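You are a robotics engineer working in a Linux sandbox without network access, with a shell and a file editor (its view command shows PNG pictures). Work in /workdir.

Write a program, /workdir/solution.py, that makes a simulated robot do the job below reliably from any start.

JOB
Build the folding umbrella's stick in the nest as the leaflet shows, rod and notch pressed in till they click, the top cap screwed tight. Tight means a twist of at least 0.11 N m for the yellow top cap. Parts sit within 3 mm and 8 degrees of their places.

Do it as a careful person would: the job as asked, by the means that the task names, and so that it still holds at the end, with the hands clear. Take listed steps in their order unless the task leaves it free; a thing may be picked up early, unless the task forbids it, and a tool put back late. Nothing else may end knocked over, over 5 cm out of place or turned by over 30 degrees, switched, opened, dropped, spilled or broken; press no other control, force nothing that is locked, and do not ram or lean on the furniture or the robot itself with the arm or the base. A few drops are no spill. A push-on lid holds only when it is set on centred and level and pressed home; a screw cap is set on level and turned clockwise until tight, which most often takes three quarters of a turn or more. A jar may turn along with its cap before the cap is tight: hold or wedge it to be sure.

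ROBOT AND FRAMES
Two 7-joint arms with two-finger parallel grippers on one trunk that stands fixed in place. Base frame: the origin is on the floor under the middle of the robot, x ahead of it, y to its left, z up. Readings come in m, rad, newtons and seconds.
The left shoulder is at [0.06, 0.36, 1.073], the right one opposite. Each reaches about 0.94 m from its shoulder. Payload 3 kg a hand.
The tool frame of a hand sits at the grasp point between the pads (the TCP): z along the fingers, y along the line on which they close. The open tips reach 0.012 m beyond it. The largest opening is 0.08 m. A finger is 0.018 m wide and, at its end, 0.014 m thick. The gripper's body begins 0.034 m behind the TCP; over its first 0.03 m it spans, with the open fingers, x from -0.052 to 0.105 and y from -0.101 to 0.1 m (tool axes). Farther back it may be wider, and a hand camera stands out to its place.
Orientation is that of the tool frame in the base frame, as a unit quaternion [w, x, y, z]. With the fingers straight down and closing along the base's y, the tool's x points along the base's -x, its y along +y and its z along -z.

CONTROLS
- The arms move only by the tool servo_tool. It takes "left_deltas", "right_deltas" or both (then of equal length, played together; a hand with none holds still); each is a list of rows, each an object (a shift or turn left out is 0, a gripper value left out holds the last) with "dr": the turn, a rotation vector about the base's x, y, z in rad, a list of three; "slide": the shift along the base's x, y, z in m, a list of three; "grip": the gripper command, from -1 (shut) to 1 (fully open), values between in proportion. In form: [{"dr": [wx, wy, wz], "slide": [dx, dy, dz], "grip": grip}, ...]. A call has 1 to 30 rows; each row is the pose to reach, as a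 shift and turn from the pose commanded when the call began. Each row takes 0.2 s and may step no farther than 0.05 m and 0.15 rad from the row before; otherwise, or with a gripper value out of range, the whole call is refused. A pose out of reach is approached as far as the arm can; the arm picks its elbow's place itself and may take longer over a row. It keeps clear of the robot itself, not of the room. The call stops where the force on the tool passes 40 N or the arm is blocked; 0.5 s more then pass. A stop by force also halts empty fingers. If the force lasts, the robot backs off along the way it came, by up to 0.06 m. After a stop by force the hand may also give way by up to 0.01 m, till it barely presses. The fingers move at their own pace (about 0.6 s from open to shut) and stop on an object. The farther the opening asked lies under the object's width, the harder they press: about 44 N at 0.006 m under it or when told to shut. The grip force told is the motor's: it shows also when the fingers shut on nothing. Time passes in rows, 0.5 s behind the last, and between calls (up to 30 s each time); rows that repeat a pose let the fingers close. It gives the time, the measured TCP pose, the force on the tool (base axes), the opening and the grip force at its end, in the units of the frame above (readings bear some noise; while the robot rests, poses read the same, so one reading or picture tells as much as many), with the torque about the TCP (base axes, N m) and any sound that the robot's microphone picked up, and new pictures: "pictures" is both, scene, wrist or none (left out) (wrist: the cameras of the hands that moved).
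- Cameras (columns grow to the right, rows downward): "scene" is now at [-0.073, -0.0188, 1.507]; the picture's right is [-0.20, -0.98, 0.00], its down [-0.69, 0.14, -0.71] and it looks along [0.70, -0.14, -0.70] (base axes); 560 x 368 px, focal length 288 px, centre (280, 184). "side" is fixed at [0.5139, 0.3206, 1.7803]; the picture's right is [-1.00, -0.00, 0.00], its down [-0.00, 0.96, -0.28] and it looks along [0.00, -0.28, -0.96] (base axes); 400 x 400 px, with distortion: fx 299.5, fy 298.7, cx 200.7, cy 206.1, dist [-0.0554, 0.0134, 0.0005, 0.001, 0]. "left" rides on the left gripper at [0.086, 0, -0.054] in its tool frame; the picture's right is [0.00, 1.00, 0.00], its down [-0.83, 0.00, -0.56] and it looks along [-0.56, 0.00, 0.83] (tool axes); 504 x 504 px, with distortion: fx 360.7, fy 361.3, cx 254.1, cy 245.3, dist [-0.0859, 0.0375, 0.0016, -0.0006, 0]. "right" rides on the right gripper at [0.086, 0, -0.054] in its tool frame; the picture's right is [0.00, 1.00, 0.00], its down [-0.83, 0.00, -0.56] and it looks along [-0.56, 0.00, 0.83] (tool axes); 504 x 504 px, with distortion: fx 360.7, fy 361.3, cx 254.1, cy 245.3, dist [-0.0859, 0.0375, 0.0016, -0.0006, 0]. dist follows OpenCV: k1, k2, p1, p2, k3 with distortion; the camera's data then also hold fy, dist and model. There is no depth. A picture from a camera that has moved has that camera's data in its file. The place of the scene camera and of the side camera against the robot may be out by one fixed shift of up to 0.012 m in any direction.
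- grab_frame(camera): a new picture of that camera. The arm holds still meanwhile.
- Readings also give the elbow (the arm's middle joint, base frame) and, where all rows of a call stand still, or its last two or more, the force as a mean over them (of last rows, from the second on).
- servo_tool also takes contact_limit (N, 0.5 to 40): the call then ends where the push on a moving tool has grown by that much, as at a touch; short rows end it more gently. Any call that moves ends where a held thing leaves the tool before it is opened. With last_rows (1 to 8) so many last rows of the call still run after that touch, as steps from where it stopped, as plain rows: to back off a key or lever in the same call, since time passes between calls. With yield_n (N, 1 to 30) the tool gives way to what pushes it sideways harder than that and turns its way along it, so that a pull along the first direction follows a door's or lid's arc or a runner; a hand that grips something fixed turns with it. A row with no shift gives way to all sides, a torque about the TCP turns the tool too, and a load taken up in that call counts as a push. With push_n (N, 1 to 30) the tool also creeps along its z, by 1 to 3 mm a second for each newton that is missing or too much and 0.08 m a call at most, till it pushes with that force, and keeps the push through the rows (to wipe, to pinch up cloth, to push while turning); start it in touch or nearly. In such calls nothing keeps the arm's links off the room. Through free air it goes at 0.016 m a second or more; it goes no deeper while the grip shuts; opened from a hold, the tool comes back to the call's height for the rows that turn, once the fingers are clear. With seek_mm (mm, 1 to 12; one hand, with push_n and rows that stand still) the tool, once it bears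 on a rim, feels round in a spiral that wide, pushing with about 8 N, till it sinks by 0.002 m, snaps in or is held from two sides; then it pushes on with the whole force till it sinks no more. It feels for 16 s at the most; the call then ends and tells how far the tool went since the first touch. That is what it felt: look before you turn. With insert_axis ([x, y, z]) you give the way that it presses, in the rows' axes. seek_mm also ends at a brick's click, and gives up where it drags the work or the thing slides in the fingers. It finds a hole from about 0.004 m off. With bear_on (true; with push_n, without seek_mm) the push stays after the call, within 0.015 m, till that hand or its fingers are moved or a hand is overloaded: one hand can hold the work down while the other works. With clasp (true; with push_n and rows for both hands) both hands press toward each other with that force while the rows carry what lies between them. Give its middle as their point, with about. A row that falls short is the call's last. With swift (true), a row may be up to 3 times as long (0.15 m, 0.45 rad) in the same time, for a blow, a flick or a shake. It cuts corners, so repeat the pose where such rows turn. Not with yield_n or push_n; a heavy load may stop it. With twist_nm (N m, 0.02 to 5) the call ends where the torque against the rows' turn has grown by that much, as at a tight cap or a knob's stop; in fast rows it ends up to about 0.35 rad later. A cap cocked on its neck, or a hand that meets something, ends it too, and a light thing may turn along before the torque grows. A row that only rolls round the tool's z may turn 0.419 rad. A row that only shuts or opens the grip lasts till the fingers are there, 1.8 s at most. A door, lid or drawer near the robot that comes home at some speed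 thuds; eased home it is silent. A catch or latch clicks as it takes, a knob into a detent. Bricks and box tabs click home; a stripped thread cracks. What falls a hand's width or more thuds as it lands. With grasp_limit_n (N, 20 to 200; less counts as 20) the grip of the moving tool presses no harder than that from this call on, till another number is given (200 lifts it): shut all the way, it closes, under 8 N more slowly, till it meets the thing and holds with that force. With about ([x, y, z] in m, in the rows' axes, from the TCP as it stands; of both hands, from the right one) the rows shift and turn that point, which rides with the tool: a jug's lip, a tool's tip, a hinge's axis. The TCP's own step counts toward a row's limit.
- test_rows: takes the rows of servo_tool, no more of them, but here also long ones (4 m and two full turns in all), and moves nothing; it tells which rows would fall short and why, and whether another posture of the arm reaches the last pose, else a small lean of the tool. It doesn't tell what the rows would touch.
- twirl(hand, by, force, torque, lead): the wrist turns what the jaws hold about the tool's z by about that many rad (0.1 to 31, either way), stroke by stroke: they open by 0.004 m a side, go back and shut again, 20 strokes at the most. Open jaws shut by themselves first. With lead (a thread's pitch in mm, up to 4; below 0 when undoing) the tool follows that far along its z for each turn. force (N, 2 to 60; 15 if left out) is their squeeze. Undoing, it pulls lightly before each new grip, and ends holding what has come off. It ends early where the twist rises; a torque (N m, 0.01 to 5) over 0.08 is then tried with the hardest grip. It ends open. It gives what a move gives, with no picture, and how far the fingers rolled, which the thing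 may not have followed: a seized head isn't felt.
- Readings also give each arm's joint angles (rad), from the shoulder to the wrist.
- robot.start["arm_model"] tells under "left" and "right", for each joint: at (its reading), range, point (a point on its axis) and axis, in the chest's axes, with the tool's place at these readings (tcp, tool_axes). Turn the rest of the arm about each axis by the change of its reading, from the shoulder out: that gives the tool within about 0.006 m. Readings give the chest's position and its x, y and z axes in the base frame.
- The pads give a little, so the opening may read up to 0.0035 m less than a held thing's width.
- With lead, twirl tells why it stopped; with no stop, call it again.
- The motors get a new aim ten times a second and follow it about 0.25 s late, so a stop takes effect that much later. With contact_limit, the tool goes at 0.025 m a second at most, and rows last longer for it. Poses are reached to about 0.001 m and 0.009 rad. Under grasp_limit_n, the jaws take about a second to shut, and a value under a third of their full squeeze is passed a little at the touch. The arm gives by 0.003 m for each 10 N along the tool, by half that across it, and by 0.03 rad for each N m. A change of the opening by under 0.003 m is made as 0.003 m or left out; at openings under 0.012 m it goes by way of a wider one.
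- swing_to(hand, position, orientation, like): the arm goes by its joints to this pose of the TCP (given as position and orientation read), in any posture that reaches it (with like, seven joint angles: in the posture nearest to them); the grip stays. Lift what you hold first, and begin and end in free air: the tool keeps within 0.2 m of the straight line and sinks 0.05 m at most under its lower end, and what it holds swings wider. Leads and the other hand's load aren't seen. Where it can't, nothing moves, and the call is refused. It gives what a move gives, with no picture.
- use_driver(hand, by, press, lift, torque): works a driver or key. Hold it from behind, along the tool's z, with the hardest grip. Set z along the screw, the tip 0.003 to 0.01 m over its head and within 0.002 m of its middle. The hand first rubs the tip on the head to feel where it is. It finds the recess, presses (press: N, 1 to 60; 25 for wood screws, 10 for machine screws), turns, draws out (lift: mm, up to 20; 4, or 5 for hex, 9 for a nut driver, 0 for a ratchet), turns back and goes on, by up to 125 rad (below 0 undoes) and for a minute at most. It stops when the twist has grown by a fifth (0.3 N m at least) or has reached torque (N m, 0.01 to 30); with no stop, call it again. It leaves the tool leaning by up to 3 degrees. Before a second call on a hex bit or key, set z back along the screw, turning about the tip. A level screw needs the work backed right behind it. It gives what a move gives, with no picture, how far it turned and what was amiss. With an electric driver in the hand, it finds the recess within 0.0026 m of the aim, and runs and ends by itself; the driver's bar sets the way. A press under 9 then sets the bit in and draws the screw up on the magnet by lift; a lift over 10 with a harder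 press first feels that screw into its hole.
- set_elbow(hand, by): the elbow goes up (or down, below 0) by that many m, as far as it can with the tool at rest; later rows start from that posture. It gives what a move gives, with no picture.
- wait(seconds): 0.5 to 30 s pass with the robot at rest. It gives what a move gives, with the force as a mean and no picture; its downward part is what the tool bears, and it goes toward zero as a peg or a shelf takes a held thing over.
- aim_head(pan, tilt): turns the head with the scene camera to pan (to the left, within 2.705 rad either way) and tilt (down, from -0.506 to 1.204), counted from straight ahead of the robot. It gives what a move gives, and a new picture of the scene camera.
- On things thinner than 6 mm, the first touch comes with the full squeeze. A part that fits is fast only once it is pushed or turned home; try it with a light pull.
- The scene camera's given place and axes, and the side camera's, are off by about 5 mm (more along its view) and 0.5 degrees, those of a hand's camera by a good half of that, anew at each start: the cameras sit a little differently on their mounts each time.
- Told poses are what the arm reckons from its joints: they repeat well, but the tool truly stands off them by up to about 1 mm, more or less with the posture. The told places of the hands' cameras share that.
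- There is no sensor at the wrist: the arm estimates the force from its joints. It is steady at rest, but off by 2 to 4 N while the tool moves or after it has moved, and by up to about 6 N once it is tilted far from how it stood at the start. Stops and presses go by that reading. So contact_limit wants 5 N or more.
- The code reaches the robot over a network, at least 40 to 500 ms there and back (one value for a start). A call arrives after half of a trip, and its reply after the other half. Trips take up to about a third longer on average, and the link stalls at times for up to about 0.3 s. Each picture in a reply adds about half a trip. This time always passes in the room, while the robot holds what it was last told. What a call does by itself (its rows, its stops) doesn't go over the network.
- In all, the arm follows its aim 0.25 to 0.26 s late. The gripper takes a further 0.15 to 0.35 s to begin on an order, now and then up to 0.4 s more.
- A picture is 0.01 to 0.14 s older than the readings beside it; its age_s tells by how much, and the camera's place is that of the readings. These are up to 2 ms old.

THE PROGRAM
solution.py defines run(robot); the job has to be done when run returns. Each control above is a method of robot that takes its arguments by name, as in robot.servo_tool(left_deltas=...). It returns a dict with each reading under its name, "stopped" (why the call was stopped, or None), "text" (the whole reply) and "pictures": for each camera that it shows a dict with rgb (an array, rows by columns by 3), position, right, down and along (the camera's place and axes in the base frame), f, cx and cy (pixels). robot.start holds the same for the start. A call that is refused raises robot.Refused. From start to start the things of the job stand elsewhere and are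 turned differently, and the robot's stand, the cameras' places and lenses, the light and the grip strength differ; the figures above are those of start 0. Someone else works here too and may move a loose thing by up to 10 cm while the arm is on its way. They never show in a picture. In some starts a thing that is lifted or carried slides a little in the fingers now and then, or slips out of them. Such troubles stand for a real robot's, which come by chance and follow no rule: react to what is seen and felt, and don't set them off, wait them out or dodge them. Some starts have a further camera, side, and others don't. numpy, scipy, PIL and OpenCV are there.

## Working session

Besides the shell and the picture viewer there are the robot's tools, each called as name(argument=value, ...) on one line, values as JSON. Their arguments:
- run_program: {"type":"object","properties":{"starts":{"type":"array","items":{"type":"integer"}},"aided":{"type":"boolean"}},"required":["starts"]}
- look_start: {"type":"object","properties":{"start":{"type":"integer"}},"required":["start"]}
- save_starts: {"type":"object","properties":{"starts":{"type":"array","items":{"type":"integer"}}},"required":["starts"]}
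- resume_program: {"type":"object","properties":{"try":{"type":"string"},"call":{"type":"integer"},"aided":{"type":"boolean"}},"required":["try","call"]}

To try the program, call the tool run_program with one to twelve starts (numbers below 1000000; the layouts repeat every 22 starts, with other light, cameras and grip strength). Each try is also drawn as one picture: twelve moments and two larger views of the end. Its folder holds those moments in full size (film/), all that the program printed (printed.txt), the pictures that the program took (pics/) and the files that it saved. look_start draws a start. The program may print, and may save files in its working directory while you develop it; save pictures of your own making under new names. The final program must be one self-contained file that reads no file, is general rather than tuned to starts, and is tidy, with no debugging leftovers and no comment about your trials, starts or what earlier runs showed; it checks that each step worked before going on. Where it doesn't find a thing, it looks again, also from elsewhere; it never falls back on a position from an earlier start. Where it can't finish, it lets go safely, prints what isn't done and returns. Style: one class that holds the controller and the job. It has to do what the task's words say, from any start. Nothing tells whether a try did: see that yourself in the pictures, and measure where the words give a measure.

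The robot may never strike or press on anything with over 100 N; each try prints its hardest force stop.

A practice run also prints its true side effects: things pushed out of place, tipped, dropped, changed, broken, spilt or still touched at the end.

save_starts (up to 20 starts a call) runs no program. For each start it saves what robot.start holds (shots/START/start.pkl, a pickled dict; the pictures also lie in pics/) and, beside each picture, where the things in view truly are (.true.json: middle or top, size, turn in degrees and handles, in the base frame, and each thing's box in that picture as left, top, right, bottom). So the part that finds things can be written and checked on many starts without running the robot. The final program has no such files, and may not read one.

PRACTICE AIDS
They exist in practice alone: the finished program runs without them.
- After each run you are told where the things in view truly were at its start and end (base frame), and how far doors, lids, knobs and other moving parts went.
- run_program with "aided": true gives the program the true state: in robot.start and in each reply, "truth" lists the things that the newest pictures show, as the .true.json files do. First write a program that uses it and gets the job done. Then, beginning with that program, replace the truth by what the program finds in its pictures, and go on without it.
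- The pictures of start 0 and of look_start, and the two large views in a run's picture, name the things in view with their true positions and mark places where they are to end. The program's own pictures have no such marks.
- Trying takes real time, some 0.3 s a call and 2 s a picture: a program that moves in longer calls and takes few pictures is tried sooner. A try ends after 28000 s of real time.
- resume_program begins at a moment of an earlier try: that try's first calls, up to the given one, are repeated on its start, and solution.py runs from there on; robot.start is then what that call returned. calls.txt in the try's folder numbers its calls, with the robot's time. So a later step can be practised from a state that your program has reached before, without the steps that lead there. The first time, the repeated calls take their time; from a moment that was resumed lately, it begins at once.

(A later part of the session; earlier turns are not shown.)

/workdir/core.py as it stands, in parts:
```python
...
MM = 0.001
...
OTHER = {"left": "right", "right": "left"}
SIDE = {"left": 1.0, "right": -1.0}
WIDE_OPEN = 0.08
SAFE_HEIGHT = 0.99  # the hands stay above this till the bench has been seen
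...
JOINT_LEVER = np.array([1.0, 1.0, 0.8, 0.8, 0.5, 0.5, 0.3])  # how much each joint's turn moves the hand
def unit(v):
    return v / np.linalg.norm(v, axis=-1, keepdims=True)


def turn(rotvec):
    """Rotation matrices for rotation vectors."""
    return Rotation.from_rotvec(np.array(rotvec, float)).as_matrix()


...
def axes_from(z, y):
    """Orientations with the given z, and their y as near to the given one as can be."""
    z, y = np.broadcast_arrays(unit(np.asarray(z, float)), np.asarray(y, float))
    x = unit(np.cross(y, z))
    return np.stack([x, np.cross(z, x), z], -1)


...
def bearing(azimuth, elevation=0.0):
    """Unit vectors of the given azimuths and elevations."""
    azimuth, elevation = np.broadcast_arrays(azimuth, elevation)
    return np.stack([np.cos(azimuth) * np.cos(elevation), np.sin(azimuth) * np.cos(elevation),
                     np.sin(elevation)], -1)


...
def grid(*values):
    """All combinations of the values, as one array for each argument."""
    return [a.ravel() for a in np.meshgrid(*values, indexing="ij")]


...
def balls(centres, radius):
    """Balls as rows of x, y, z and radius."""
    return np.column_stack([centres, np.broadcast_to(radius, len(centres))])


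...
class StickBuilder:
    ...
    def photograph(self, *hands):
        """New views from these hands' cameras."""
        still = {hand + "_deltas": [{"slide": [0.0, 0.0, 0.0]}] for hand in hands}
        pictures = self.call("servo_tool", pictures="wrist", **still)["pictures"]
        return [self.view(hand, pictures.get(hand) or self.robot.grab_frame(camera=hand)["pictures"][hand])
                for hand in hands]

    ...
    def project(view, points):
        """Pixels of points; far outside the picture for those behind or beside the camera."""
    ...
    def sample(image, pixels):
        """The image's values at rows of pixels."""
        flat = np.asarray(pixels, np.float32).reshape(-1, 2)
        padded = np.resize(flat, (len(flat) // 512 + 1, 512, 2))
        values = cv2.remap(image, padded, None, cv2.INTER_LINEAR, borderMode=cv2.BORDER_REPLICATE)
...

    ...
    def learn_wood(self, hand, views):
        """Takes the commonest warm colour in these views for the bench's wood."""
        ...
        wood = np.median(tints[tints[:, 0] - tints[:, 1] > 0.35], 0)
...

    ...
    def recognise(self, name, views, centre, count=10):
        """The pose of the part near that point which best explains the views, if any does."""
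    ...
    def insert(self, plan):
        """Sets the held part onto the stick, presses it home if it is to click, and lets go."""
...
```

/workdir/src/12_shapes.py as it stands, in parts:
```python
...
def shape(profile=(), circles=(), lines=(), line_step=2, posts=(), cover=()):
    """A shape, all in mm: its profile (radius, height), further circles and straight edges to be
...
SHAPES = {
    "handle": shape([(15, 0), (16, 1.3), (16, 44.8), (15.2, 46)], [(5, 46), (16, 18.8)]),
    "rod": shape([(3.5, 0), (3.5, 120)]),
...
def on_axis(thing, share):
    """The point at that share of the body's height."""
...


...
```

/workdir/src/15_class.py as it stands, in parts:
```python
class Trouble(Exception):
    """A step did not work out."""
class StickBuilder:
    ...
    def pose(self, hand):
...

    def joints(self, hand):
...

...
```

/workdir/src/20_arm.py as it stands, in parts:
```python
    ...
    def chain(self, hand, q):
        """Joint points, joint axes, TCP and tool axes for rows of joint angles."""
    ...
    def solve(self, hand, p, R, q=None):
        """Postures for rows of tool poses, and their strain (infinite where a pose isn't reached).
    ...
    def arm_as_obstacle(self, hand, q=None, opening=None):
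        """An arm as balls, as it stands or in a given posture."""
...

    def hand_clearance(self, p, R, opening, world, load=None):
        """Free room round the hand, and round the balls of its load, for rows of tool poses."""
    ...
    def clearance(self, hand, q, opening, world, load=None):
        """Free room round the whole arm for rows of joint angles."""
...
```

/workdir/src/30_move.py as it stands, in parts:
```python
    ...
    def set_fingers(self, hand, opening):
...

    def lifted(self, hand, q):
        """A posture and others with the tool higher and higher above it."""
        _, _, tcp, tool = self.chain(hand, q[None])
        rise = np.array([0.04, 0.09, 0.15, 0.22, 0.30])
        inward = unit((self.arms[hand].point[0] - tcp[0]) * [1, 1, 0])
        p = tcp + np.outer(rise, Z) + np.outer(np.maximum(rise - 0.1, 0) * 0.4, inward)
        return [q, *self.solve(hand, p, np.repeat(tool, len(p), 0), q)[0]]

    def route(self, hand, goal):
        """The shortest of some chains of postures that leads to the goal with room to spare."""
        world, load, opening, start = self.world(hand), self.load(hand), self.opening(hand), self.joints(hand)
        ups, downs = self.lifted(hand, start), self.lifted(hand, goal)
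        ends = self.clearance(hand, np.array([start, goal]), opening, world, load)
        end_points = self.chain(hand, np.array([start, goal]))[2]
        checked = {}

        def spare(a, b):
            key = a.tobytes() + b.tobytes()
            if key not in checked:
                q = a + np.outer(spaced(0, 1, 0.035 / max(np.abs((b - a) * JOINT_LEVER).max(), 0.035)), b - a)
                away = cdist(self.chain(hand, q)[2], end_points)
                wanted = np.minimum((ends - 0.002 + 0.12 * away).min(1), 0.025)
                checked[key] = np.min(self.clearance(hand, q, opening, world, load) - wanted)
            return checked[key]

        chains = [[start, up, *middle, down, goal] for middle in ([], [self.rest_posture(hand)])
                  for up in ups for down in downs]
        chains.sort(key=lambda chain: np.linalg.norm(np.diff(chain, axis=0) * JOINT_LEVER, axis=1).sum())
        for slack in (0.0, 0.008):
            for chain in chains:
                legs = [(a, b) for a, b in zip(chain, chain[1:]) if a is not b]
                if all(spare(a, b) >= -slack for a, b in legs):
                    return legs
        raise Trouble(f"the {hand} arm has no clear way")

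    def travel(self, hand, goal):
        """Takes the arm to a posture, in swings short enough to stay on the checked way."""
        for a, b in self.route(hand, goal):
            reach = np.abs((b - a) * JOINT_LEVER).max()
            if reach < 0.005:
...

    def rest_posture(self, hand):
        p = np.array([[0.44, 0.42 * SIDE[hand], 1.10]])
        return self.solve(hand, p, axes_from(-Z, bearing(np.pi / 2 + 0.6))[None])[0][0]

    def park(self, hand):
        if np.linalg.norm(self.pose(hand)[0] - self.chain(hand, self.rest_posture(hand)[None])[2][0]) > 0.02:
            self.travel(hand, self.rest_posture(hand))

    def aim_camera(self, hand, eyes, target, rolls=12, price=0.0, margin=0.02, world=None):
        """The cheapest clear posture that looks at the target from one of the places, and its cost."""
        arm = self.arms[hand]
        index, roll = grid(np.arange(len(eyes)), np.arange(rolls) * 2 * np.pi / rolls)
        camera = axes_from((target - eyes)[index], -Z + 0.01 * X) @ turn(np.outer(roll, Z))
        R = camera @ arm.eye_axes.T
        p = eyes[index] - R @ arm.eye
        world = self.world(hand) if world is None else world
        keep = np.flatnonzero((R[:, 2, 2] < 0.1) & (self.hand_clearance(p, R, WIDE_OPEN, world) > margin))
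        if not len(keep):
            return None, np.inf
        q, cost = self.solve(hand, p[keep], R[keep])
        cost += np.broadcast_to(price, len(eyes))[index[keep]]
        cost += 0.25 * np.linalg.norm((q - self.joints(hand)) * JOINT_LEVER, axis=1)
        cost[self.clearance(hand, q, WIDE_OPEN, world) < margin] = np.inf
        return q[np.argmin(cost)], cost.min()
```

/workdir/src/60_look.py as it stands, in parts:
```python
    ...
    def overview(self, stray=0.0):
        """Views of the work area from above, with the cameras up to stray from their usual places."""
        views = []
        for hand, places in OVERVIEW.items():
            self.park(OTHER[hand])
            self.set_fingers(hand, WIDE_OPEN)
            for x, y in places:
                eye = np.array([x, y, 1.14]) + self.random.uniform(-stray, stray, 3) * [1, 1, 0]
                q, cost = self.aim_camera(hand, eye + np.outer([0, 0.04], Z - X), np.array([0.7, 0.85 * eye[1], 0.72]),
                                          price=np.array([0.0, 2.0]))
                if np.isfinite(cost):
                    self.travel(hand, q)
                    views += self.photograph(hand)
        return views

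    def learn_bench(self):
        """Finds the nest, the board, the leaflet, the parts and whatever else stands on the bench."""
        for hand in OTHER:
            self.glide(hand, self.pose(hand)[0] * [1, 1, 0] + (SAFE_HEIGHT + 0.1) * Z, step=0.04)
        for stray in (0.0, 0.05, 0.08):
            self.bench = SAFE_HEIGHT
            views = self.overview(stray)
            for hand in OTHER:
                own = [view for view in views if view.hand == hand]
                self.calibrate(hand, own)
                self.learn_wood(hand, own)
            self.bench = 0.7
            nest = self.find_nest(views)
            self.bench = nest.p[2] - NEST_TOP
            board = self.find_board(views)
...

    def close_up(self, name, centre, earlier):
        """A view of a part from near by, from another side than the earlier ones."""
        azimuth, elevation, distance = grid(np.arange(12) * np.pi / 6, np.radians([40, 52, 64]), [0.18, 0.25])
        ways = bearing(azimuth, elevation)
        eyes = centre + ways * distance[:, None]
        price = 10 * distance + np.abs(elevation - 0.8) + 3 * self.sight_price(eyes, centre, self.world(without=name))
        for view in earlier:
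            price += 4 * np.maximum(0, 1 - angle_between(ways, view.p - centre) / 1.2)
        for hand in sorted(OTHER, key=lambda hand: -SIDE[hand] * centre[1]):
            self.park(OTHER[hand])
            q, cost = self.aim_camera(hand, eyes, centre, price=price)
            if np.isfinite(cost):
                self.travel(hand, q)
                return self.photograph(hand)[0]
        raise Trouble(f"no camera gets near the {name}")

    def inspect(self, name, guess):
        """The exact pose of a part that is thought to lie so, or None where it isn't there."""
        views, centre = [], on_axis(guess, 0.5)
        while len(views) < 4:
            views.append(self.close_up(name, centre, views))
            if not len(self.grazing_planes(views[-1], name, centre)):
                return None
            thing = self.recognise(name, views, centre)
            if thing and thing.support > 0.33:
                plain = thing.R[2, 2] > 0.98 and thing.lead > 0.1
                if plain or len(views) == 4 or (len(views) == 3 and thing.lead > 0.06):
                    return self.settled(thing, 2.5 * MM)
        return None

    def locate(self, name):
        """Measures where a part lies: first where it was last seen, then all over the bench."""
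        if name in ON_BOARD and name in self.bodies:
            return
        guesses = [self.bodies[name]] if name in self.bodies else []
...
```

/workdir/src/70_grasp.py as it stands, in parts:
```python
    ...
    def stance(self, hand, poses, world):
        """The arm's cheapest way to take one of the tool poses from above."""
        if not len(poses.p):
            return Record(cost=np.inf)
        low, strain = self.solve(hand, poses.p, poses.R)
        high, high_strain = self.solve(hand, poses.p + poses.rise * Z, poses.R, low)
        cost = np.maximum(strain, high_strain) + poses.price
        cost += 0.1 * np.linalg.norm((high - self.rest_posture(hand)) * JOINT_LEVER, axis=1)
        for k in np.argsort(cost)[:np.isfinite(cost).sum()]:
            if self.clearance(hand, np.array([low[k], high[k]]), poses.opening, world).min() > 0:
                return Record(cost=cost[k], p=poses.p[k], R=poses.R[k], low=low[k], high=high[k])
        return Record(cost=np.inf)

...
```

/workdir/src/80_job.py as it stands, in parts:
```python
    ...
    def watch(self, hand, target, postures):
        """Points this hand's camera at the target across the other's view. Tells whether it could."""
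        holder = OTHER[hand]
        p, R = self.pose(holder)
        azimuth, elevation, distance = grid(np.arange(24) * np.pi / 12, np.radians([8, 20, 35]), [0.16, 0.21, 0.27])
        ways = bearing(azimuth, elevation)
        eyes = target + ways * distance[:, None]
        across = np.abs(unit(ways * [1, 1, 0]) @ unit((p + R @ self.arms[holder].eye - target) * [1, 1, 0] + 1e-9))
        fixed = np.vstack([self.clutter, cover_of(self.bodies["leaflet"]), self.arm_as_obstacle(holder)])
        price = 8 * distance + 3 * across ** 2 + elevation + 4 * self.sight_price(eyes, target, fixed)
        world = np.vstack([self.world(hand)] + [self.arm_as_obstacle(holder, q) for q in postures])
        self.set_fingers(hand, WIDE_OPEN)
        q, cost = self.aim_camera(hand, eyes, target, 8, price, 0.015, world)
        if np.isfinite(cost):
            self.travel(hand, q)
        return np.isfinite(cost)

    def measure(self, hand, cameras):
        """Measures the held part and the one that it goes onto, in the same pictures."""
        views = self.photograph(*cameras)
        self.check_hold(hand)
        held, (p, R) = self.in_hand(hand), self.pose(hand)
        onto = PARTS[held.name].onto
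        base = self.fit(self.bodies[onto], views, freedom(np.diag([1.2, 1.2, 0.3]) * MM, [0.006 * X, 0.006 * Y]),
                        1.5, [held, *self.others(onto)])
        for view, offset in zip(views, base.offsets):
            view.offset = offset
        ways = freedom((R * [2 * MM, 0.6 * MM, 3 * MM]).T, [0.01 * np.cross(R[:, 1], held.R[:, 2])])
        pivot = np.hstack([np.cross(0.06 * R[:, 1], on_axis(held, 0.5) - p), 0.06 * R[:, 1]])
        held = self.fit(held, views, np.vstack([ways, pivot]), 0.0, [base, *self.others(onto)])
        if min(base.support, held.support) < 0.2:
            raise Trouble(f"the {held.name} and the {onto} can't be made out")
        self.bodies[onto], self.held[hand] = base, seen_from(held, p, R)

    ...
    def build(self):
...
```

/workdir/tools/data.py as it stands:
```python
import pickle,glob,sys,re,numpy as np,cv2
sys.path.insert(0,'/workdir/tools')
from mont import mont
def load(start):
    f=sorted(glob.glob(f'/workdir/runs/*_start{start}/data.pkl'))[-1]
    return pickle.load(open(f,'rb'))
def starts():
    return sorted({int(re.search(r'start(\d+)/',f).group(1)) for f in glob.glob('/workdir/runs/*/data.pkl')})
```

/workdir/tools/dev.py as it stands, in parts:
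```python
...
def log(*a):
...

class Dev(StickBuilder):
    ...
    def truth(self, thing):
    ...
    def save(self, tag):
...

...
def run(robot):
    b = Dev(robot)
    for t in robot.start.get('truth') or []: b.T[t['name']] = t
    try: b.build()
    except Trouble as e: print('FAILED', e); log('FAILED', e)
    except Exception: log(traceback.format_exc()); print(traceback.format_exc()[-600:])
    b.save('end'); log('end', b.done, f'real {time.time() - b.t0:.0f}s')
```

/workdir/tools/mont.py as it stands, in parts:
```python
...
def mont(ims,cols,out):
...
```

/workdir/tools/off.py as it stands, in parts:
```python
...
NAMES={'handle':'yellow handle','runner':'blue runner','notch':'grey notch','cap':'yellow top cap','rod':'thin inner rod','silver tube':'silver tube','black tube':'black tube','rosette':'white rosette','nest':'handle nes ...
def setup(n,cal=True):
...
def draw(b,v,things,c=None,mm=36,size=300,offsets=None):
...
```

```bash
cd /workdir && cat > tools/fits.py <<'E'
import sys,glob,cv2,numpy as np
sys.path.insert(0,'/workdir/tools'); from mont import mont
run=glob.glob(f'/workdir/runs/{sys.argv[1]}*')[0]; lo=int(sys.argv[2]) if len(sys.argv)>2 else 0; hi=int(sys.argv[3]) if len(sys.argv)>3 else 999
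ims=[]
for f in sorted(glob.glob(run+'/fit_*.jpg')):
    if lo<=int(f.split('fit_')[1][:3])<=hi:
        im=cv2.imread(f)[:,:,::-1]; ims+=[im[:,k:k+300] for k in range(0,im.shape[1],300)]
print(len(ims)); mont(ims[:24],6 if len(ims)>8 else 4,'/workdir/v/a.png')
E
cut -c1-230 runs/016_start0/log.txt; python tools/fits.py 016
```

```text
  0     0  learn_bench
  2     3    overview
 18    27    candidates handle [ 575.06 -312.06  720.62] tilt 0.4 s 0.67 lead 0.21 err [1.03 0.1  0.61] true tilt 0
 18    27    candidates runner [ 693.36 -278.81  732.63] tilt 0.6 s 0.58 lead 0.31 err [ 1.17 -0.77  0.63] true tilt 0
 18    27    candidates notch [ 729.33 -352.52  720.71] tilt 1.2 s 0.35 lead 0.09 err [0.58 0.67 0.71] true tilt 0 notch [ 880.45 -216.58  723.69] tilt 19.4 s 0.26 lead 0.04 err [156.32 135.33   2.84] true tilt 0
 18    27    candidates cap [ 563.79 -157.85  721.06] tilt 2.5 s 0.58 lead 0.13 err [0.67 0.79 1.45] true tilt 0
 18    27  ===== add handle real 28s
 22    52      inspect handle handle [ 574.5  -311.81  720.55] tilt 0.1 s 0.62 lead 0.21 err [0.45 0.17 0.55] true tilt 0
 22    52    plan right stick cost 0.31 (0.10,0.21) lean 0 foot [ 0.   0.  38.5] to [720.51  30.69 777.01] tilt 0 1s
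 22    52    pick handle
 25    58      fit handle [ 574.71 -311.61  721.01] tilt 0.1 s 0.55 lead 0.00 err [0.66 0.37 1.01] true tilt 0 moved [0.2  0.2  0.47] sd [0.08 0.09 0.15] off [0. 0.]
 27    62      . servo_tool right None [] [ 574.9 -311.5  759.1] F [ 0.5 -1.   0.8] open 42.0
 29    65    insert
 35    79      watch True [556.9  91.2 812.5]
 35    79      line_up right
 36    81          fit nest [719.51  30.43 738.2 ] tilt 0.8 s 0.58 lead 0.00  moved [-1.   -0.26 -0.31] sd [0.37 0.28 0.21] off [-1.65 -0.48 -1.1   0.84]
 36    81          fit handle [719.93  29.71 767.12] tilt 0.5 s 0.55 lead 0.00 err [-0.06 -0.09  2.12] true tilt 0 moved [-0.44 -0.67  0.4 ] sd [0.04 0.08 0.07] off [-1.65 -0.48 -1.1   0.84]
 39    85        . servo_tool right None [] [720.1  31.  777.5] F [-0.7 -2.5  3. ] open 31.2
 39    85      lower (np.True_, False) [719.57  29.95 739.72] F [-0.7 -2.5  3. ] err [-0.45  0.18  1.72] true tilt 0
 39    85      let_go right
 41    88      confirm handle
 42    89        fit handle [719.59  29.31 740.46] tilt 0.5 s 0.53 lead 0.00 err [-0.46 -0.51  2.46] true tilt 0 moved [ 0.27 -1.16  2.26] sd [0.34 0.32 0.26] off [-1.54 -2.04 -0.68 -0.02]
 42    89  ===== add rod real 75s
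 42    89    plan right stick cost 0.37 (0.18,0.19) lean 0 foot [  0.    0.  112.5] to [719.59  29.31 874.7 ] tilt 0 1s
 42    89    pick rod
 48    99      fit rod [764.72 -95.74 732.51] tilt 0.0 s 0.41 lead 0.00 err [-0.28  0.26  0.51] true tilt 0 moved [-0.89 -0.15 -0.01] sd [0.13 0.21 0.2 ] off [0. 0.]
 50   103      . servo_tool right None [] [764.9 -95.4 845.2] F [ 0.6 -3.7  0.3] open 17.3
 52   106    insert
 54   108        TROUBLE the left arm has no clear way
 54   108    recover
 54   108      TROUBLE no recovery
FAILED no recovery
end ['handle'] real 92s
8
```

View /workdir/v/a.png

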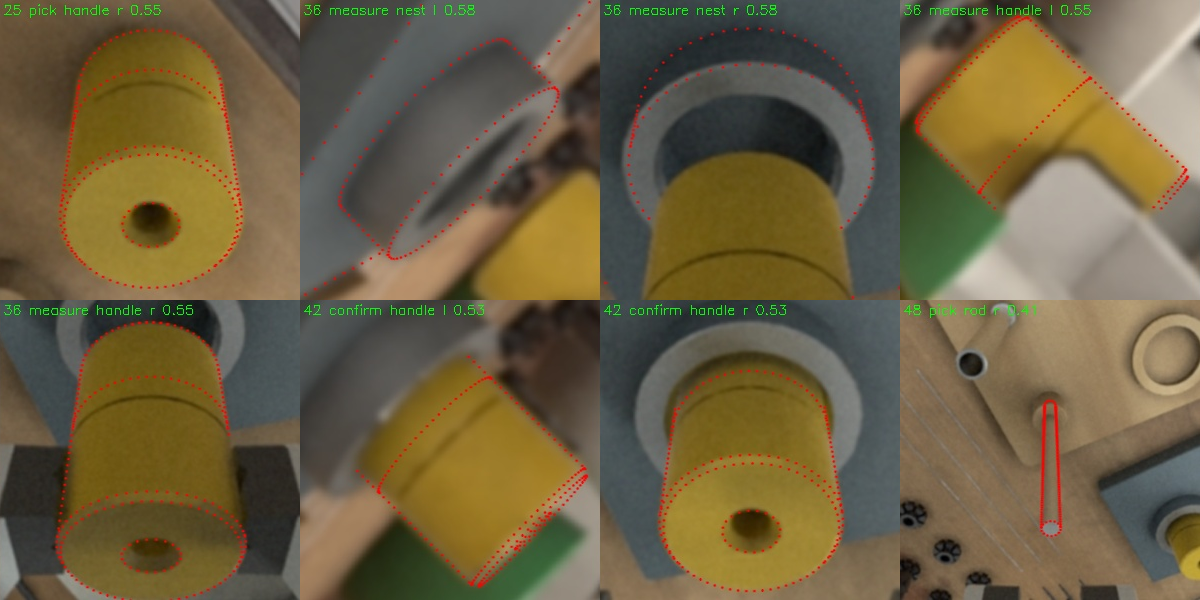

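```bash
cd /workdir && cat > /tmp/a.py <<'E'
import sys; sys.path.insert(0,'/workdir/tools')
from off import *
ims=[]
for n in (1,2,5,9,19,20):
    d,b,V=setup(n); S=[v for v in V if v.tag=='survey']
    for h in OTHER: b.learn_wood(h,[v for v in S if v.hand==h])
    C=[v for v in V if v.tag==NAMES['handle']]; c=np.array(C[-1].truth[NAMES['handle']]['centre'])
    p=b.recognise('handle',C,c)
    zs=np.arange(8,40,.25)*MM; prof=np.zeros(len(zs))
    for v in C:
        e=(v.p-p.p)@p.R; az=np.arctan2(e[1],e[0])+np.linspace(-.5,.5,9)
        pts=(16*MM*bearing(az)[None]+zs[:,None,None]*Z)@p.R.T+p.p
        prof+=np.log(b.sample(v.rgb,b.project(v,pts)).sum(2)).mean(1)
    prof-=cv2.GaussianBlur(prof[:,None],(0,0),8)[:,0]
    print(n,zs[np.argmin(prof[6:-6])+6]*1000,prof.min())
    ims+=[draw(b,v,[p],c,34,250) for v in C[:2]]
mont(ims,6,'v/a.png')
E
python /tmp/a.py
```

```text
1 23.75 -0.4190455298094875
2 24.5 -0.516130439143943
5 24.0 -0.8605894879000289
9 23.5 -0.7472650100951128
19 24.0 -0.653820182486669
20 24.25 -0.32471123319743356
```

View /workdir/v/a.png

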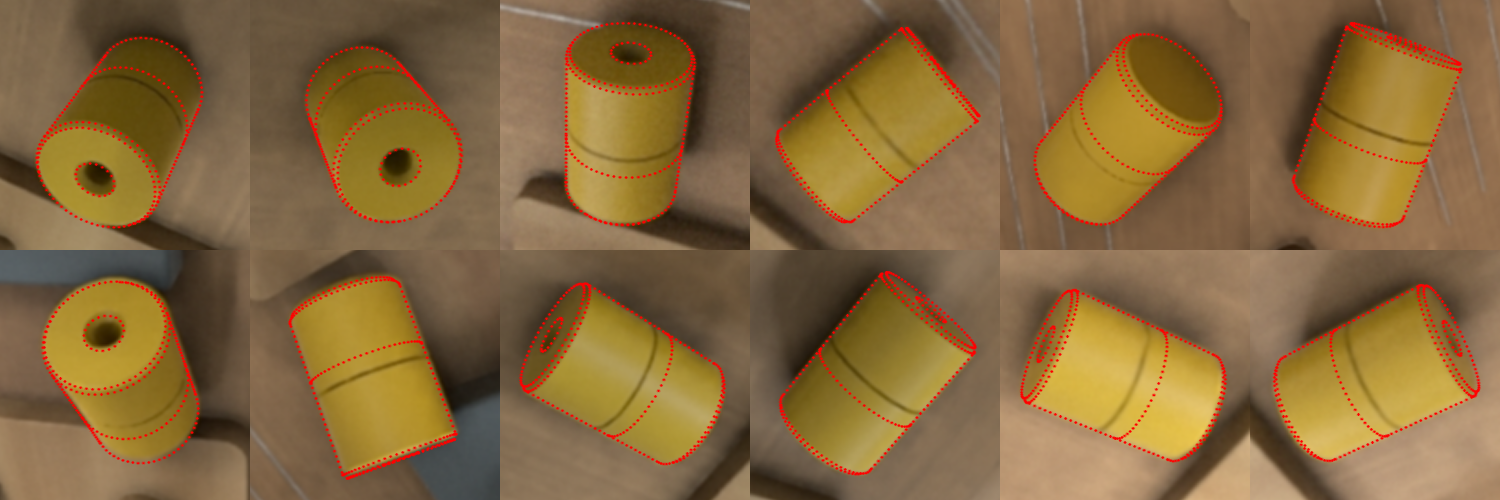

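```bash
cd /workdir && python - <<'E'
s=open('/workdir/src/12_shapes.py').read()
s=s.replace("[(5, 46), (16, 18.8)]","[(5, 46)]")
open('/workdir/src/12_shapes.py','w').write(s)
s=open('/workdir/src/30_move.py').read()
old=s[s.index("    def lifted("):s.index("    def route(")]
s=s.replace(old,'''    def ways_out(self, hand, q):
        """Chains of postures that lead from this one up, or back and up, into freer air."""
        _, _, tcp, tool = self.chain(hand, q[None])
        inward, back = unit((self.arms[hand].point[0] - tcp[0]) * [1, 1, 0]), -tool[0, :, 2]
        shifts = [rise * Z + 0.4 * max(rise - 0.1, 0) * inward for rise in (0.04, 0.09, 0.15, 0.22, 0.30)]
        shifts += [0.08 * back, 0.1 * back + 0.05 * inward + 0.12 * Z, 0.1 * inward + 0.02 * Z, 0.16 * inward + 0.14 * Z]
        out = self.solve(hand, tcp + shifts, np.repeat(tool, len(shifts), 0), q)[0]
        return [[q]] + [[q, one] for one in out[[0, 1, 2, 3, 4, 5, 7]]] + [[q, *out[5:7]], [q, *out[7:9]]]

''')
s=s.replace("ups, downs = self.lifted(hand, start), self.lifted(hand, goal)\n        ends","ends")
s=s.replace('''        chains = [[start, up, *middle, down, goal] for middle in ([], [self.rest_posture(hand)])
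                  for up in ups for down in downs]
''','''        chains = [out + middle + back[::-1] for out, middle, back in itertools.product(
            self.ways_out(hand, start), ([], [self.arms[hand].rest]), self.ways_out(hand, goal))]
''')
s=s.replace("legs = [(a, b) for a, b in zip(chain, chain[1:]) if a is not b]\n                if all(spare(a, b) >= -slack for a, b in legs):","legs = list(zip(chain, chain[1:]))\n                if all(spare(a, b) >= -slack for a, b in sorted(legs, key=lambda leg: np.abs(leg[1] - leg[0]).max())):")
old=s[s.index("    def rest_posture("):s.index("    def aim_camera(")]
s=s.replace(old,'''    def park(self, hand):
        rest = self.arms[hand].rest
        if np.linalg.norm(self.pose(hand)[0] - self.chain(hand, rest[None])[2][0]) > 0.02:
            self.travel(hand, rest)

''')
old=s[s.index("    def aim_camera("):]
s=s.replace(old,'''    def aim_camera(self, hand, eyes, target, price=0.0, margin=0.02, also=()):
        """Points the hand's camera at the target from one of the places. Tells whether it could.

        Each place has its price. The arm keeps the margin from all things and from further balls.
        """
        arm, world = self.arms[hand], np.vstack([self.world(hand), *also])
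        index, roll = grid(np.arange(len(eyes)), np.arange(12) * np.pi / 6)
        R = axes_from((target - eyes)[index], -Z + 0.01 * X) @ turn(np.outer(roll, Z)) @ arm.eye_axes.T
        p, price = eyes[index] - R @ arm.eye, np.broadcast_to(price, len(eyes))[index]
        order = np.array([k for k in np.argsort(price) if R[k, 2, 2] < 0.1])
        options = []
        for batch in np.array_split(order, len(order) // 60 + 1):
            if options and price[batch[0]] > min(cost for cost, _ in options) - 0.6:
                break
            batch = batch[self.hand_clearance(p[batch], R[batch], WIDE_OPEN, world) > margin]
            if len(batch):
                q, cost = self.solve(hand, p[batch], R[batch])
                cost += price[batch] + 0.25 * np.linalg.norm((q - self.joints(hand)) * JOINT_LEVER, axis=1)
                good = np.isfinite(cost) & (self.clearance(hand, q, WIDE_OPEN, world) > margin)
                options += zip(cost[good], q[good])
        for _, q in sorted(options, key=lambda option: option[0])[:4]:
            legs = self.route(hand, q)
            if legs:
                self.follow(hand, legs)
                return True
        return False
''')
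s=s.replace('''        raise Trouble(f"the {hand} arm has no clear way")

    def travel(self, hand, goal):
        """Takes the arm to a posture, in swings short enough to stay on the checked way."""
        for a, b in self.route(hand, goal):
''','''        return None

    def travel(self, hand, goal):
        legs = self.route(hand, goal)
        if not legs:
            raise Trouble(f"the {hand} arm has no clear way")
        self.follow(hand, legs)

    def follow(self, hand, legs):
        """Takes the arm from posture to posture, in swings short enough to stay on the checked way."""
        for a, b in legs:
''')
s=s.replace("that leads to the goal with room to spare.","that leads to the goal with room to spare, if any.")
open('/workdir/src/30_move.py','w').write(s)
s=open('/workdir/src/15_class.py').read()
s=s.replace("        self.bench = SAFE_HEIGHT\n","""        for hand, arm in self.arms.items():
            aside = np.array([[0.44, 0.42 * SIDE[hand], 1.10]])
            arm.rest = self.solve(hand, aside, axes_from(-Z, bearing(2.2))[None])[0][0]
        self.bench = SAFE_HEIGHT
""")
open('/workdir/src/15_class.py','w').write(s)
s=open('/workdir/src/70_grasp.py').read()
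s=s.replace("self.rest_posture(hand)","self.arms[hand].rest")
open('/workdir/src/70_grasp.py','w').write(s)
s=open('/workdir/src/60_look.py').read()
old=s[s.index("                q, cost = self.aim_camera(hand, eye +"):s.index("        return views")]
s=s.replace(old,'''                target = np.array([0.7, 0.85 * eye[1], 0.72])
                if self.aim_camera(hand, eye + np.outer([0, 0.04], Z - X), target, np.array([0.0, 2.0])):
                    views += self.photograph(hand)
''')
s=s.replace('''            q, cost = self.aim_camera(hand, eyes, centre, price=price)
            if np.isfinite(cost):
                self.travel(hand, q)
''','''            if self.aim_camera(hand, eyes, centre, price):
''')
s=s.replace('''    def close_up(self, name, centre, earlier):
        """A view of a part from near by, from another side than the earlier ones."""
''','''    def close_up(self, thing, earlier):
        """A view of a part from near by: first toward an end, then from other sides than before."""
        name, centre = thing.name, on_axis(thing, 0.5)
''')
s=s.replace("        for view in earlier:\n","        price += 0 if earlier else 2 * np.maximum(0, 0.65 - np.abs(ways @ thing.R[:, 2]))\n        for view in earlier:\n")
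s=s.replace("self.close_up(name, centre, views)","self.close_up(guess, views)")
open('/workdir/src/60_look.py','w').write(s)
s=open('/workdir/src/80_job.py').read()
old=s[s.index("        world = np.vstack([self.world(hand)] + [self.arm_as"):s.index("    def measure(")]
s=s.replace(old,'''        self.set_fingers(hand, WIDE_OPEN)
        return self.aim_camera(hand, eyes, target, price, 0.015, [self.arm_as_obstacle(holder, q) for q in postures])

''')
open('/workdir/src/80_job.py','w').write(s)
s=open('/workdir/tools/dev.py').read()
s=s.replace("    try: b.build()\n","    import cProfile, pstats; pr = cProfile.Profile(); pr.enable()\n    try: b.build()\n")
s=s.replace("    b.save('end');","    pr.disable(); pstats.Stats(pr, stream=open('prof.txt', 'w')).sort_stats('cumtime').print_stats(60)\n    b.save('end');")
open('/workdir/tools/dev.py','w').write(s)
E
sh tools/mk.sh tools/dev.py
```

```text
(no output)
```

run_program(starts=[0], aided=true)

```text
start 0: the program ran to its end; ended at 251 s after 133 calls; force stops 0; side effects: none; picture: runs/017_start0/film.png
truly, at the start (base frame, m): yellow handle middle [0.574, -0.312, 0.743], turned 70.0 degrees; silver tube middle [0.76, -0.156, 0.784], turned -95.0 degrees; black tube middle [0.754, -0.215, 0.787], turned -95.0 degrees; blue runner middle [0.692, -0.278, 0.75], turned -107.0 degrees; white rosette middle [0.677, -0.209, 0.744], turned -95.0 degrees; thin inner rod middle [0.765, -0.096, 0.792], turned -95.0 degrees; grey notch middle [0.729, -0.353, 0.735], turned -63.0 degrees; yellow top cap middle [0.563, -0.159, 0.728], turned 45.0 degrees; handle nest middle [0.72, 0.03, 0.736], turned -90.0 degrees; stick leaflet middle [0.689, 0.355, 0.853], turned -84.0 degrees; stick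 parts board middle [0.717, -0.182, 0.737], turned -95.0 degrees; stretcher middle [0.828, 0.189, 0.721], turned to 0.0 degrees (shut 0.0, open 165.0)
truly, at the end (base frame, m): yellow handle middle [0.72, 0.03, 0.761], turned 105.0 degrees; silver tube middle [0.72, 0.03, 0.836], turned -154.0 degrees; black tube middle [0.721, 0.03, 0.846], turned -80.0 degrees; blue runner middle [0.692, -0.278, 0.75], turned -107.0 degrees; white rosette middle [0.677, -0.209, 0.744], turned -95.0 degrees; thin inner rod middle [0.72, 0.03, 0.822], turned -80.0 degrees; grey notch middle [0.729, -0.353, 0.735], turned -63.0 degrees; yellow top cap middle [0.563, -0.159, 0.728], turned 45.0 degrees; handle nest middle [0.72, 0.03, 0.736], turned -90.0 degrees; spare end of the long tie wire middle [0.825, 0.021, 0.72], turned to 0.0 degrees (shut -130.0, open 130.0); spare end of the long tie wire middle [0.825, 0.004, 0.72], turned to 0.0 degrees (shut -130.0, open 130.0); spare end of the long tie wire middle [0.826, -0.014, 0.72], turned 91.0 degrees; spare end of the long tie wire middle [0.845, 0.021, 0.72], turned to 0.0 degrees (shut -130.0, open 130.0); spare end of the long tie wire middle [0.845, 0.004, 0.72], turned to 0.0 degrees (shut -130.0, open 130.0); spare end of the long tie wire middle [0.846, -0.014, 0.72], turned 91.0 degrees; long tie wire middle [0.826, -0.051, 0.72], turned to 0.0 degrees (shut -130.0, open 130.0)
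truly, parts that move: stretcher turns from 0 (shut) to 165 (open) degrees: 0 at the start, 0 to 0 on the way, 0 at the end; stretcher turns from 0 (shut) to 165 (open) degrees: 0 at the start, 0 to 0 on the way, 0 at the end; stretcher turns from 0 (shut) to 165 (open) degrees: 0 at the start, 0 to 0 on the way, 0 at the end; stretcher turns from 0 (shut) to 165 (open) degrees: 0 at the start, 0 to 0 on the way, 0 at the end; handle of the blue end nippers turns from 0 (shut) to 15 (open) degrees: 15 at the start, 15 to 15 on the way, 15 at the end; spare end of the long tie wire turns from -130 (shut) to 130 (open) degrees: 0 at the start, 0 to 0 on the way, 0 at the end; spare end of the long tie wire turns from -130 (shut) to 130 (open) degrees: 0 at the start, 0 to 0 on the way, 0 at the end; spare end of the long tie wire turns from -130 (shut) to 130 (open) degrees: 0 at the start, 0 to 0 on the way, 0 at the end
Trying again: the left arm has no clear way.
FAILED no recovery
```

```bash
cd /workdir && cut -c1-200 runs/017_start0/log.txt | tail -n +8 | sed 's/ lead 0.00//; s/true tilt//; s/   */ /g'; grep solution runs/017_start0/prof.txt | awk '{print $1,$2,$4,$6}' | sed 's/[^ ]*solution.py:[0-9]*//' | head -40 | tr '\n' ';'
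```

```text
 23 52 inspect handle None
 23 52 overview
 39 80 candidates handle [ 615.24 -348.09 720.62] tilt 1.1 s 0.75 lead 0.21 err [1.09 0.34 0.62] 0
 44 90 inspect handle handle [ 613.87 -347.06 720.37] tilt 0.2 s 0.71 lead 0.21 err [-0.17 0.9 0.37] 0
 44 90 plan right stick cost 0.32 (0.11,0.21) lean 0 foot [ 0. 0. 38.5] to [720.45 30.53 776.83] tilt 0 1s
 44 90 pick handle
 47 96 fit handle [ 614.56 -347.31 720.99] tilt 0.2 s 0.61 err [0.51 0.65 0.99] 0 moved [ 0.69 -0.24 0.62] sd [0.1 0.08 0.15] off [0. 0.]
 49 100 . servo_tool right None [] [ 614.4 -347.2 759.6] F [ 0.4 -1. 1.3] open 42.0
 51 103 insert
 58 118 watch True [549.7 55.8 819.1]
 58 118 line_up right
 59 118 fit nest [719.23 30.34 738.09] tilt 0.8 s 0.55 moved [-1.21 -0.18 -0.24] sd [0.36 0.28 0.21] off [-1.03 -0.83 -1.38 1.47]
 59 118 fit handle [719.68 29.79 766.75] tilt 1.1 s 0.61 err [-0.17 0.23 1.75] 1 moved [-0.54 -0.76 0.26] sd [0.04 0.08 0.07] off [-1.03 -0.83 -1.38 1.47]
 61 121 fit nest [719.23 30.11 737.93] tilt 0.9 s 0.57 moved [-0. -0.23 -0.17] sd [0.35 0.27 0.21] off [-0.72 -0.65 -1.06 1.48]
 61 121 fit handle [718.77 30.44 766.07] tilt 0.3 s 0.61 err [-0.34 0.39 1.07] 1 moved [ 0.06 -0.07 0.04] sd [0.04 0.08 0.07] off [-0.72 -0.65 -1.06 1.48]
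 64 125 . servo_tool right None [] [719.8 30.5 777.8] F [-2.5 -1.7 5.9] open 31.5
 64 125 lower (np.True_, False) [719.46 29.93 739.58] F [-2.5 -1.7 5.9] err [-0.65 -0.06 1.58] 0
 64 125 let_go right
 66 128 confirm handle
 67 129 fit handle [719.17 29.37 740.07] tilt 0.5 s 0.54 err [-0.7 -0.47 2.07] 0 moved [ 0.17 -0.76 2.14] sd [0.35 0.34 0.29] off [-1.9 -3.18 -0.84 0.49]
 67 129 ===== add rod real 105s
 67 129 plan right stick cost 0.37 (0.18,0.19) lean 0 foot [ 0. 0. 112.5] to [719.17 29.37 874.43] tilt 0 1s
 67 129 pick rod
 74 141 fit rod [764.99 -95.77 732.35] tilt 0.0 s 0.30 err [-0.01 0.23 0.35] 0 moved [-0.57 -0.07 0.01] sd [0.14 0.21 0.2 ] off [0. 0.]
 76 145 . servo_tool right None [] [765. -96.3 845.1] F [ 1.3 -2.8 0.2] open 17.5
 78 148 insert
 83 161 watch True [606.1 23.3 841.8]
 83 161 line_up right
 84 162 fit handle [719.43 29.32 738.26] tilt 0.2 s 0.64 err [-0.64 -0.71 0.26] 0 moved [ 0.25 -0.04 0.33] sd [0.58 0.54 0.28] off [-0.72 -0.62 -1.24 2.39]
 84 162 fit rod [719.12 29.05 797.61] tilt 0.2 s 0.60 err [ 0.1 -0.16 0.61] 0 moved [-0.42 -0.77 0.07] sd [0.05 0.05 0.14] off [-0.72 -0.62 -1.24 2.39]
 87 166 . servo_tool right None [] [720. 29.6 876.4] F [-1.4 -1.2 5.6] open 6.0
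 87 166 lower (np.True_, False) [719.44 29.51 763.62] F [-1.4 -1.2 5.6] err [-0.48 -0.63 0.61] 0
 89 168 . servo_tool right None ['heard: snap'] [720.9 30.1 875. ] F [-1.4 -2.1 15.4] open 6.0
 90 169 press True [720.55 30.56 762.31] F [-0.1 -0.9 6.1] err [0.25 0.13 0.31] 0
 90 169 let_go right
 92 173 confirm rod
 93 173 fit rod [720.41 29.75 762.35] tilt 0.3 s 0.53 err [ 0.2 -0.01 0.35] 0 moved [1.11 0.49 0.42] sd [0.42 0.41 0.37] off [-0.91 1.15 -0.53 1.28]
 93 173 ===== add silver tube real 142s
 93 173 plan right stick cost 0.70 (0.16,0.54) lean 0 foot [ 0. 0. 96.5] to [720.41 29.75 880.43] tilt 0 1s
 93 173 pick silver tube
100 187 fit silver tube [ 760.21 -154.95 732.45] tilt 0.0 s 0.49 err [0.21 1.05 0.45] 0 moved [-0.29 0.53 0.12] sd [0.09 0.14 0.18] off [0. 0.]
102 191 . servo_tool right None [] [ 760.1 -154.6 829.5] F [-0.8 -1.6 -0.1] open 20.0
104 194 insert
107 199 watch False [ 440. 419.8 1100. ]
107 199 line_up right
108 204 fit rod [720.24 29.77 761.91] tilt 0.2 s 0.47 err [ 0.22 0.01 -0.09] 0 moved [-0.17 0.02 -0.02] sd [0.77 0.71 0.3 ] off [-0.31 -0.24]
108 204 fit silver tube [719.71 29.3 896.77] tilt 0.5 s 0.54 err [-0.54 0.7 1.77] 0 moved [-0.47 -0.21 1.52] sd [0.43 0.04 0.41] off [-0.31 -0.24]
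111 211 . servo_tool right None [] [721.4 31.3 881.6] F [-0.3 0. 5.5] open 9.2
111 211 lower (np.True_, False) [720.71 30.7 785.97] F [-0.3 0. 5.5] err [-0.54 0.1 1.97] 0
111 211 let_go right
113 215 confirm silver tube
114 215 fit silver tube [720.28 30.19 784.98] tilt 0.4 s 0.54 err [-0.44 0.35 0.98] 0 moved [ 0.09 -0.06 1.05] sd [0.55 0.41 0.66] off [-0.02 0.14]
114 215 ===== add black tube real 182s
114 215 plan right stick cost 0.50 (0.15,0.20) lean 0 foot [ 0. 0. 107.5] to [720.28 30.19 898.43] tilt 0 1s
114 215 pick black tube
117 221 fit black tube [ 755.34 -214.8 732.36] tilt 0.0 s 0.52 err [1.34 0.2 0.36] 0 moved [-0.11 0.47 0.03] sd [0.09 0.13 0.18] off [0. 0.]
119 224 . servo_tool right None [] [ 755.7 -215.3 839.6] F [ 0.1 -1.4 0.6] open 23.2
121 227 insert
126 238 watch True [642.8 14.7 899.5]
126 238 line_up right
127 239 fit silver tube [720.64 30.33 783.91] tilt 0.3 s 0.47 err [-0.56 0.17 -0.09] 0 moved [ 0.36 0.14 -0.01] sd [0.56 0.54 0.27] off [-0.43 0.77 -1.08 0.89]
127 239 fit black tube [719.42 29.13 903.45] tilt 0.1 s 0.58 err [-0.46 0.21 1.45] 0 moved [-0.96 -0.95 0.59] sd [0.04 0.04 0.07] off [-0.43 0.77 -1.08 0.89]
130 247 . servo_tool right None [] [720.8 31.4 898.4] F [ 0.6 -1.2 5. ] open 12.3
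130 247 lower (np.True_, False) [720.22 30.53 791.85] F [ 0.6 -1.2 5. ] err [-0.66 0.61 0.85] 0
130 247 let_go right
132 250 confirm black tube
133 250 fit black tube [720.86 30.75 791.67] tilt 0.2 s 0.58 err [-0.07 0.92 0.67] 0 moved [0.62 0.75 0.74] sd [0.27 0.34 0.24] off [-0.69 2.3 -0.19 0.52]
133 250 ===== add runner real 214s
133 250 TROUBLE the left arm has no clear way
133 250 recover
133 250 TROUBLE no recovery
FAILED no recovery
end ['handle', 'rod', 'silver tube', 'black tube'] real 216s
1 0.000 215.908 (build);71/6 0.007 215.907 (g);5 0.000 188.077 (add);133 0.011 168.613 (call);133 0.003 168.588 (call);4 0.000 105.154 (insert);32 0.014 68.382 (follow);54 0.005 59.807 (shift);19 0.032 58.971 (aim_camera);28 0.001 41.380 (photograph);5 0.000 41.071 (locate);4 0.001 38.955 (pick);4 0.001 37.815 (watch);15 0.001 32.762 (travel);2 0.002 31.123 (overview);1 0.001 27.814 (learn_bench);4 0.001 23.081 (line_up);3 0.000 22.743 (inspect);6 0.001 19.328 (close_up);36 0.034 19.133 (route);20 0.000 16.825 (set_fingers);19 0.001 16.507 (glide);526 3.224 16.404 (clearance);6819 0.013 16.200 (<genexpr>);4672 0.059 16.187 (spare);14 0.001 14.656 (park);106 0.005 14.264 (fit);4 0.000 14.061 (lower);106 1.294 13.621 (fit);5 0.001 13.621 (measure);11 0.002 11.047 (recognise);73 0.004 10.285 (refined);5 0.001 10.259 (candidates);9 0.001 9.457 (bring_foot);318 0.146 7.461 (edge_terms);4 0.000 7.388 (let_go);4 0.001 6.658 (confirm);632 3.195 5.902 (hand_clearance);122 0.618 5.863 (solve);971 0.346 4.800 (outline);
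```

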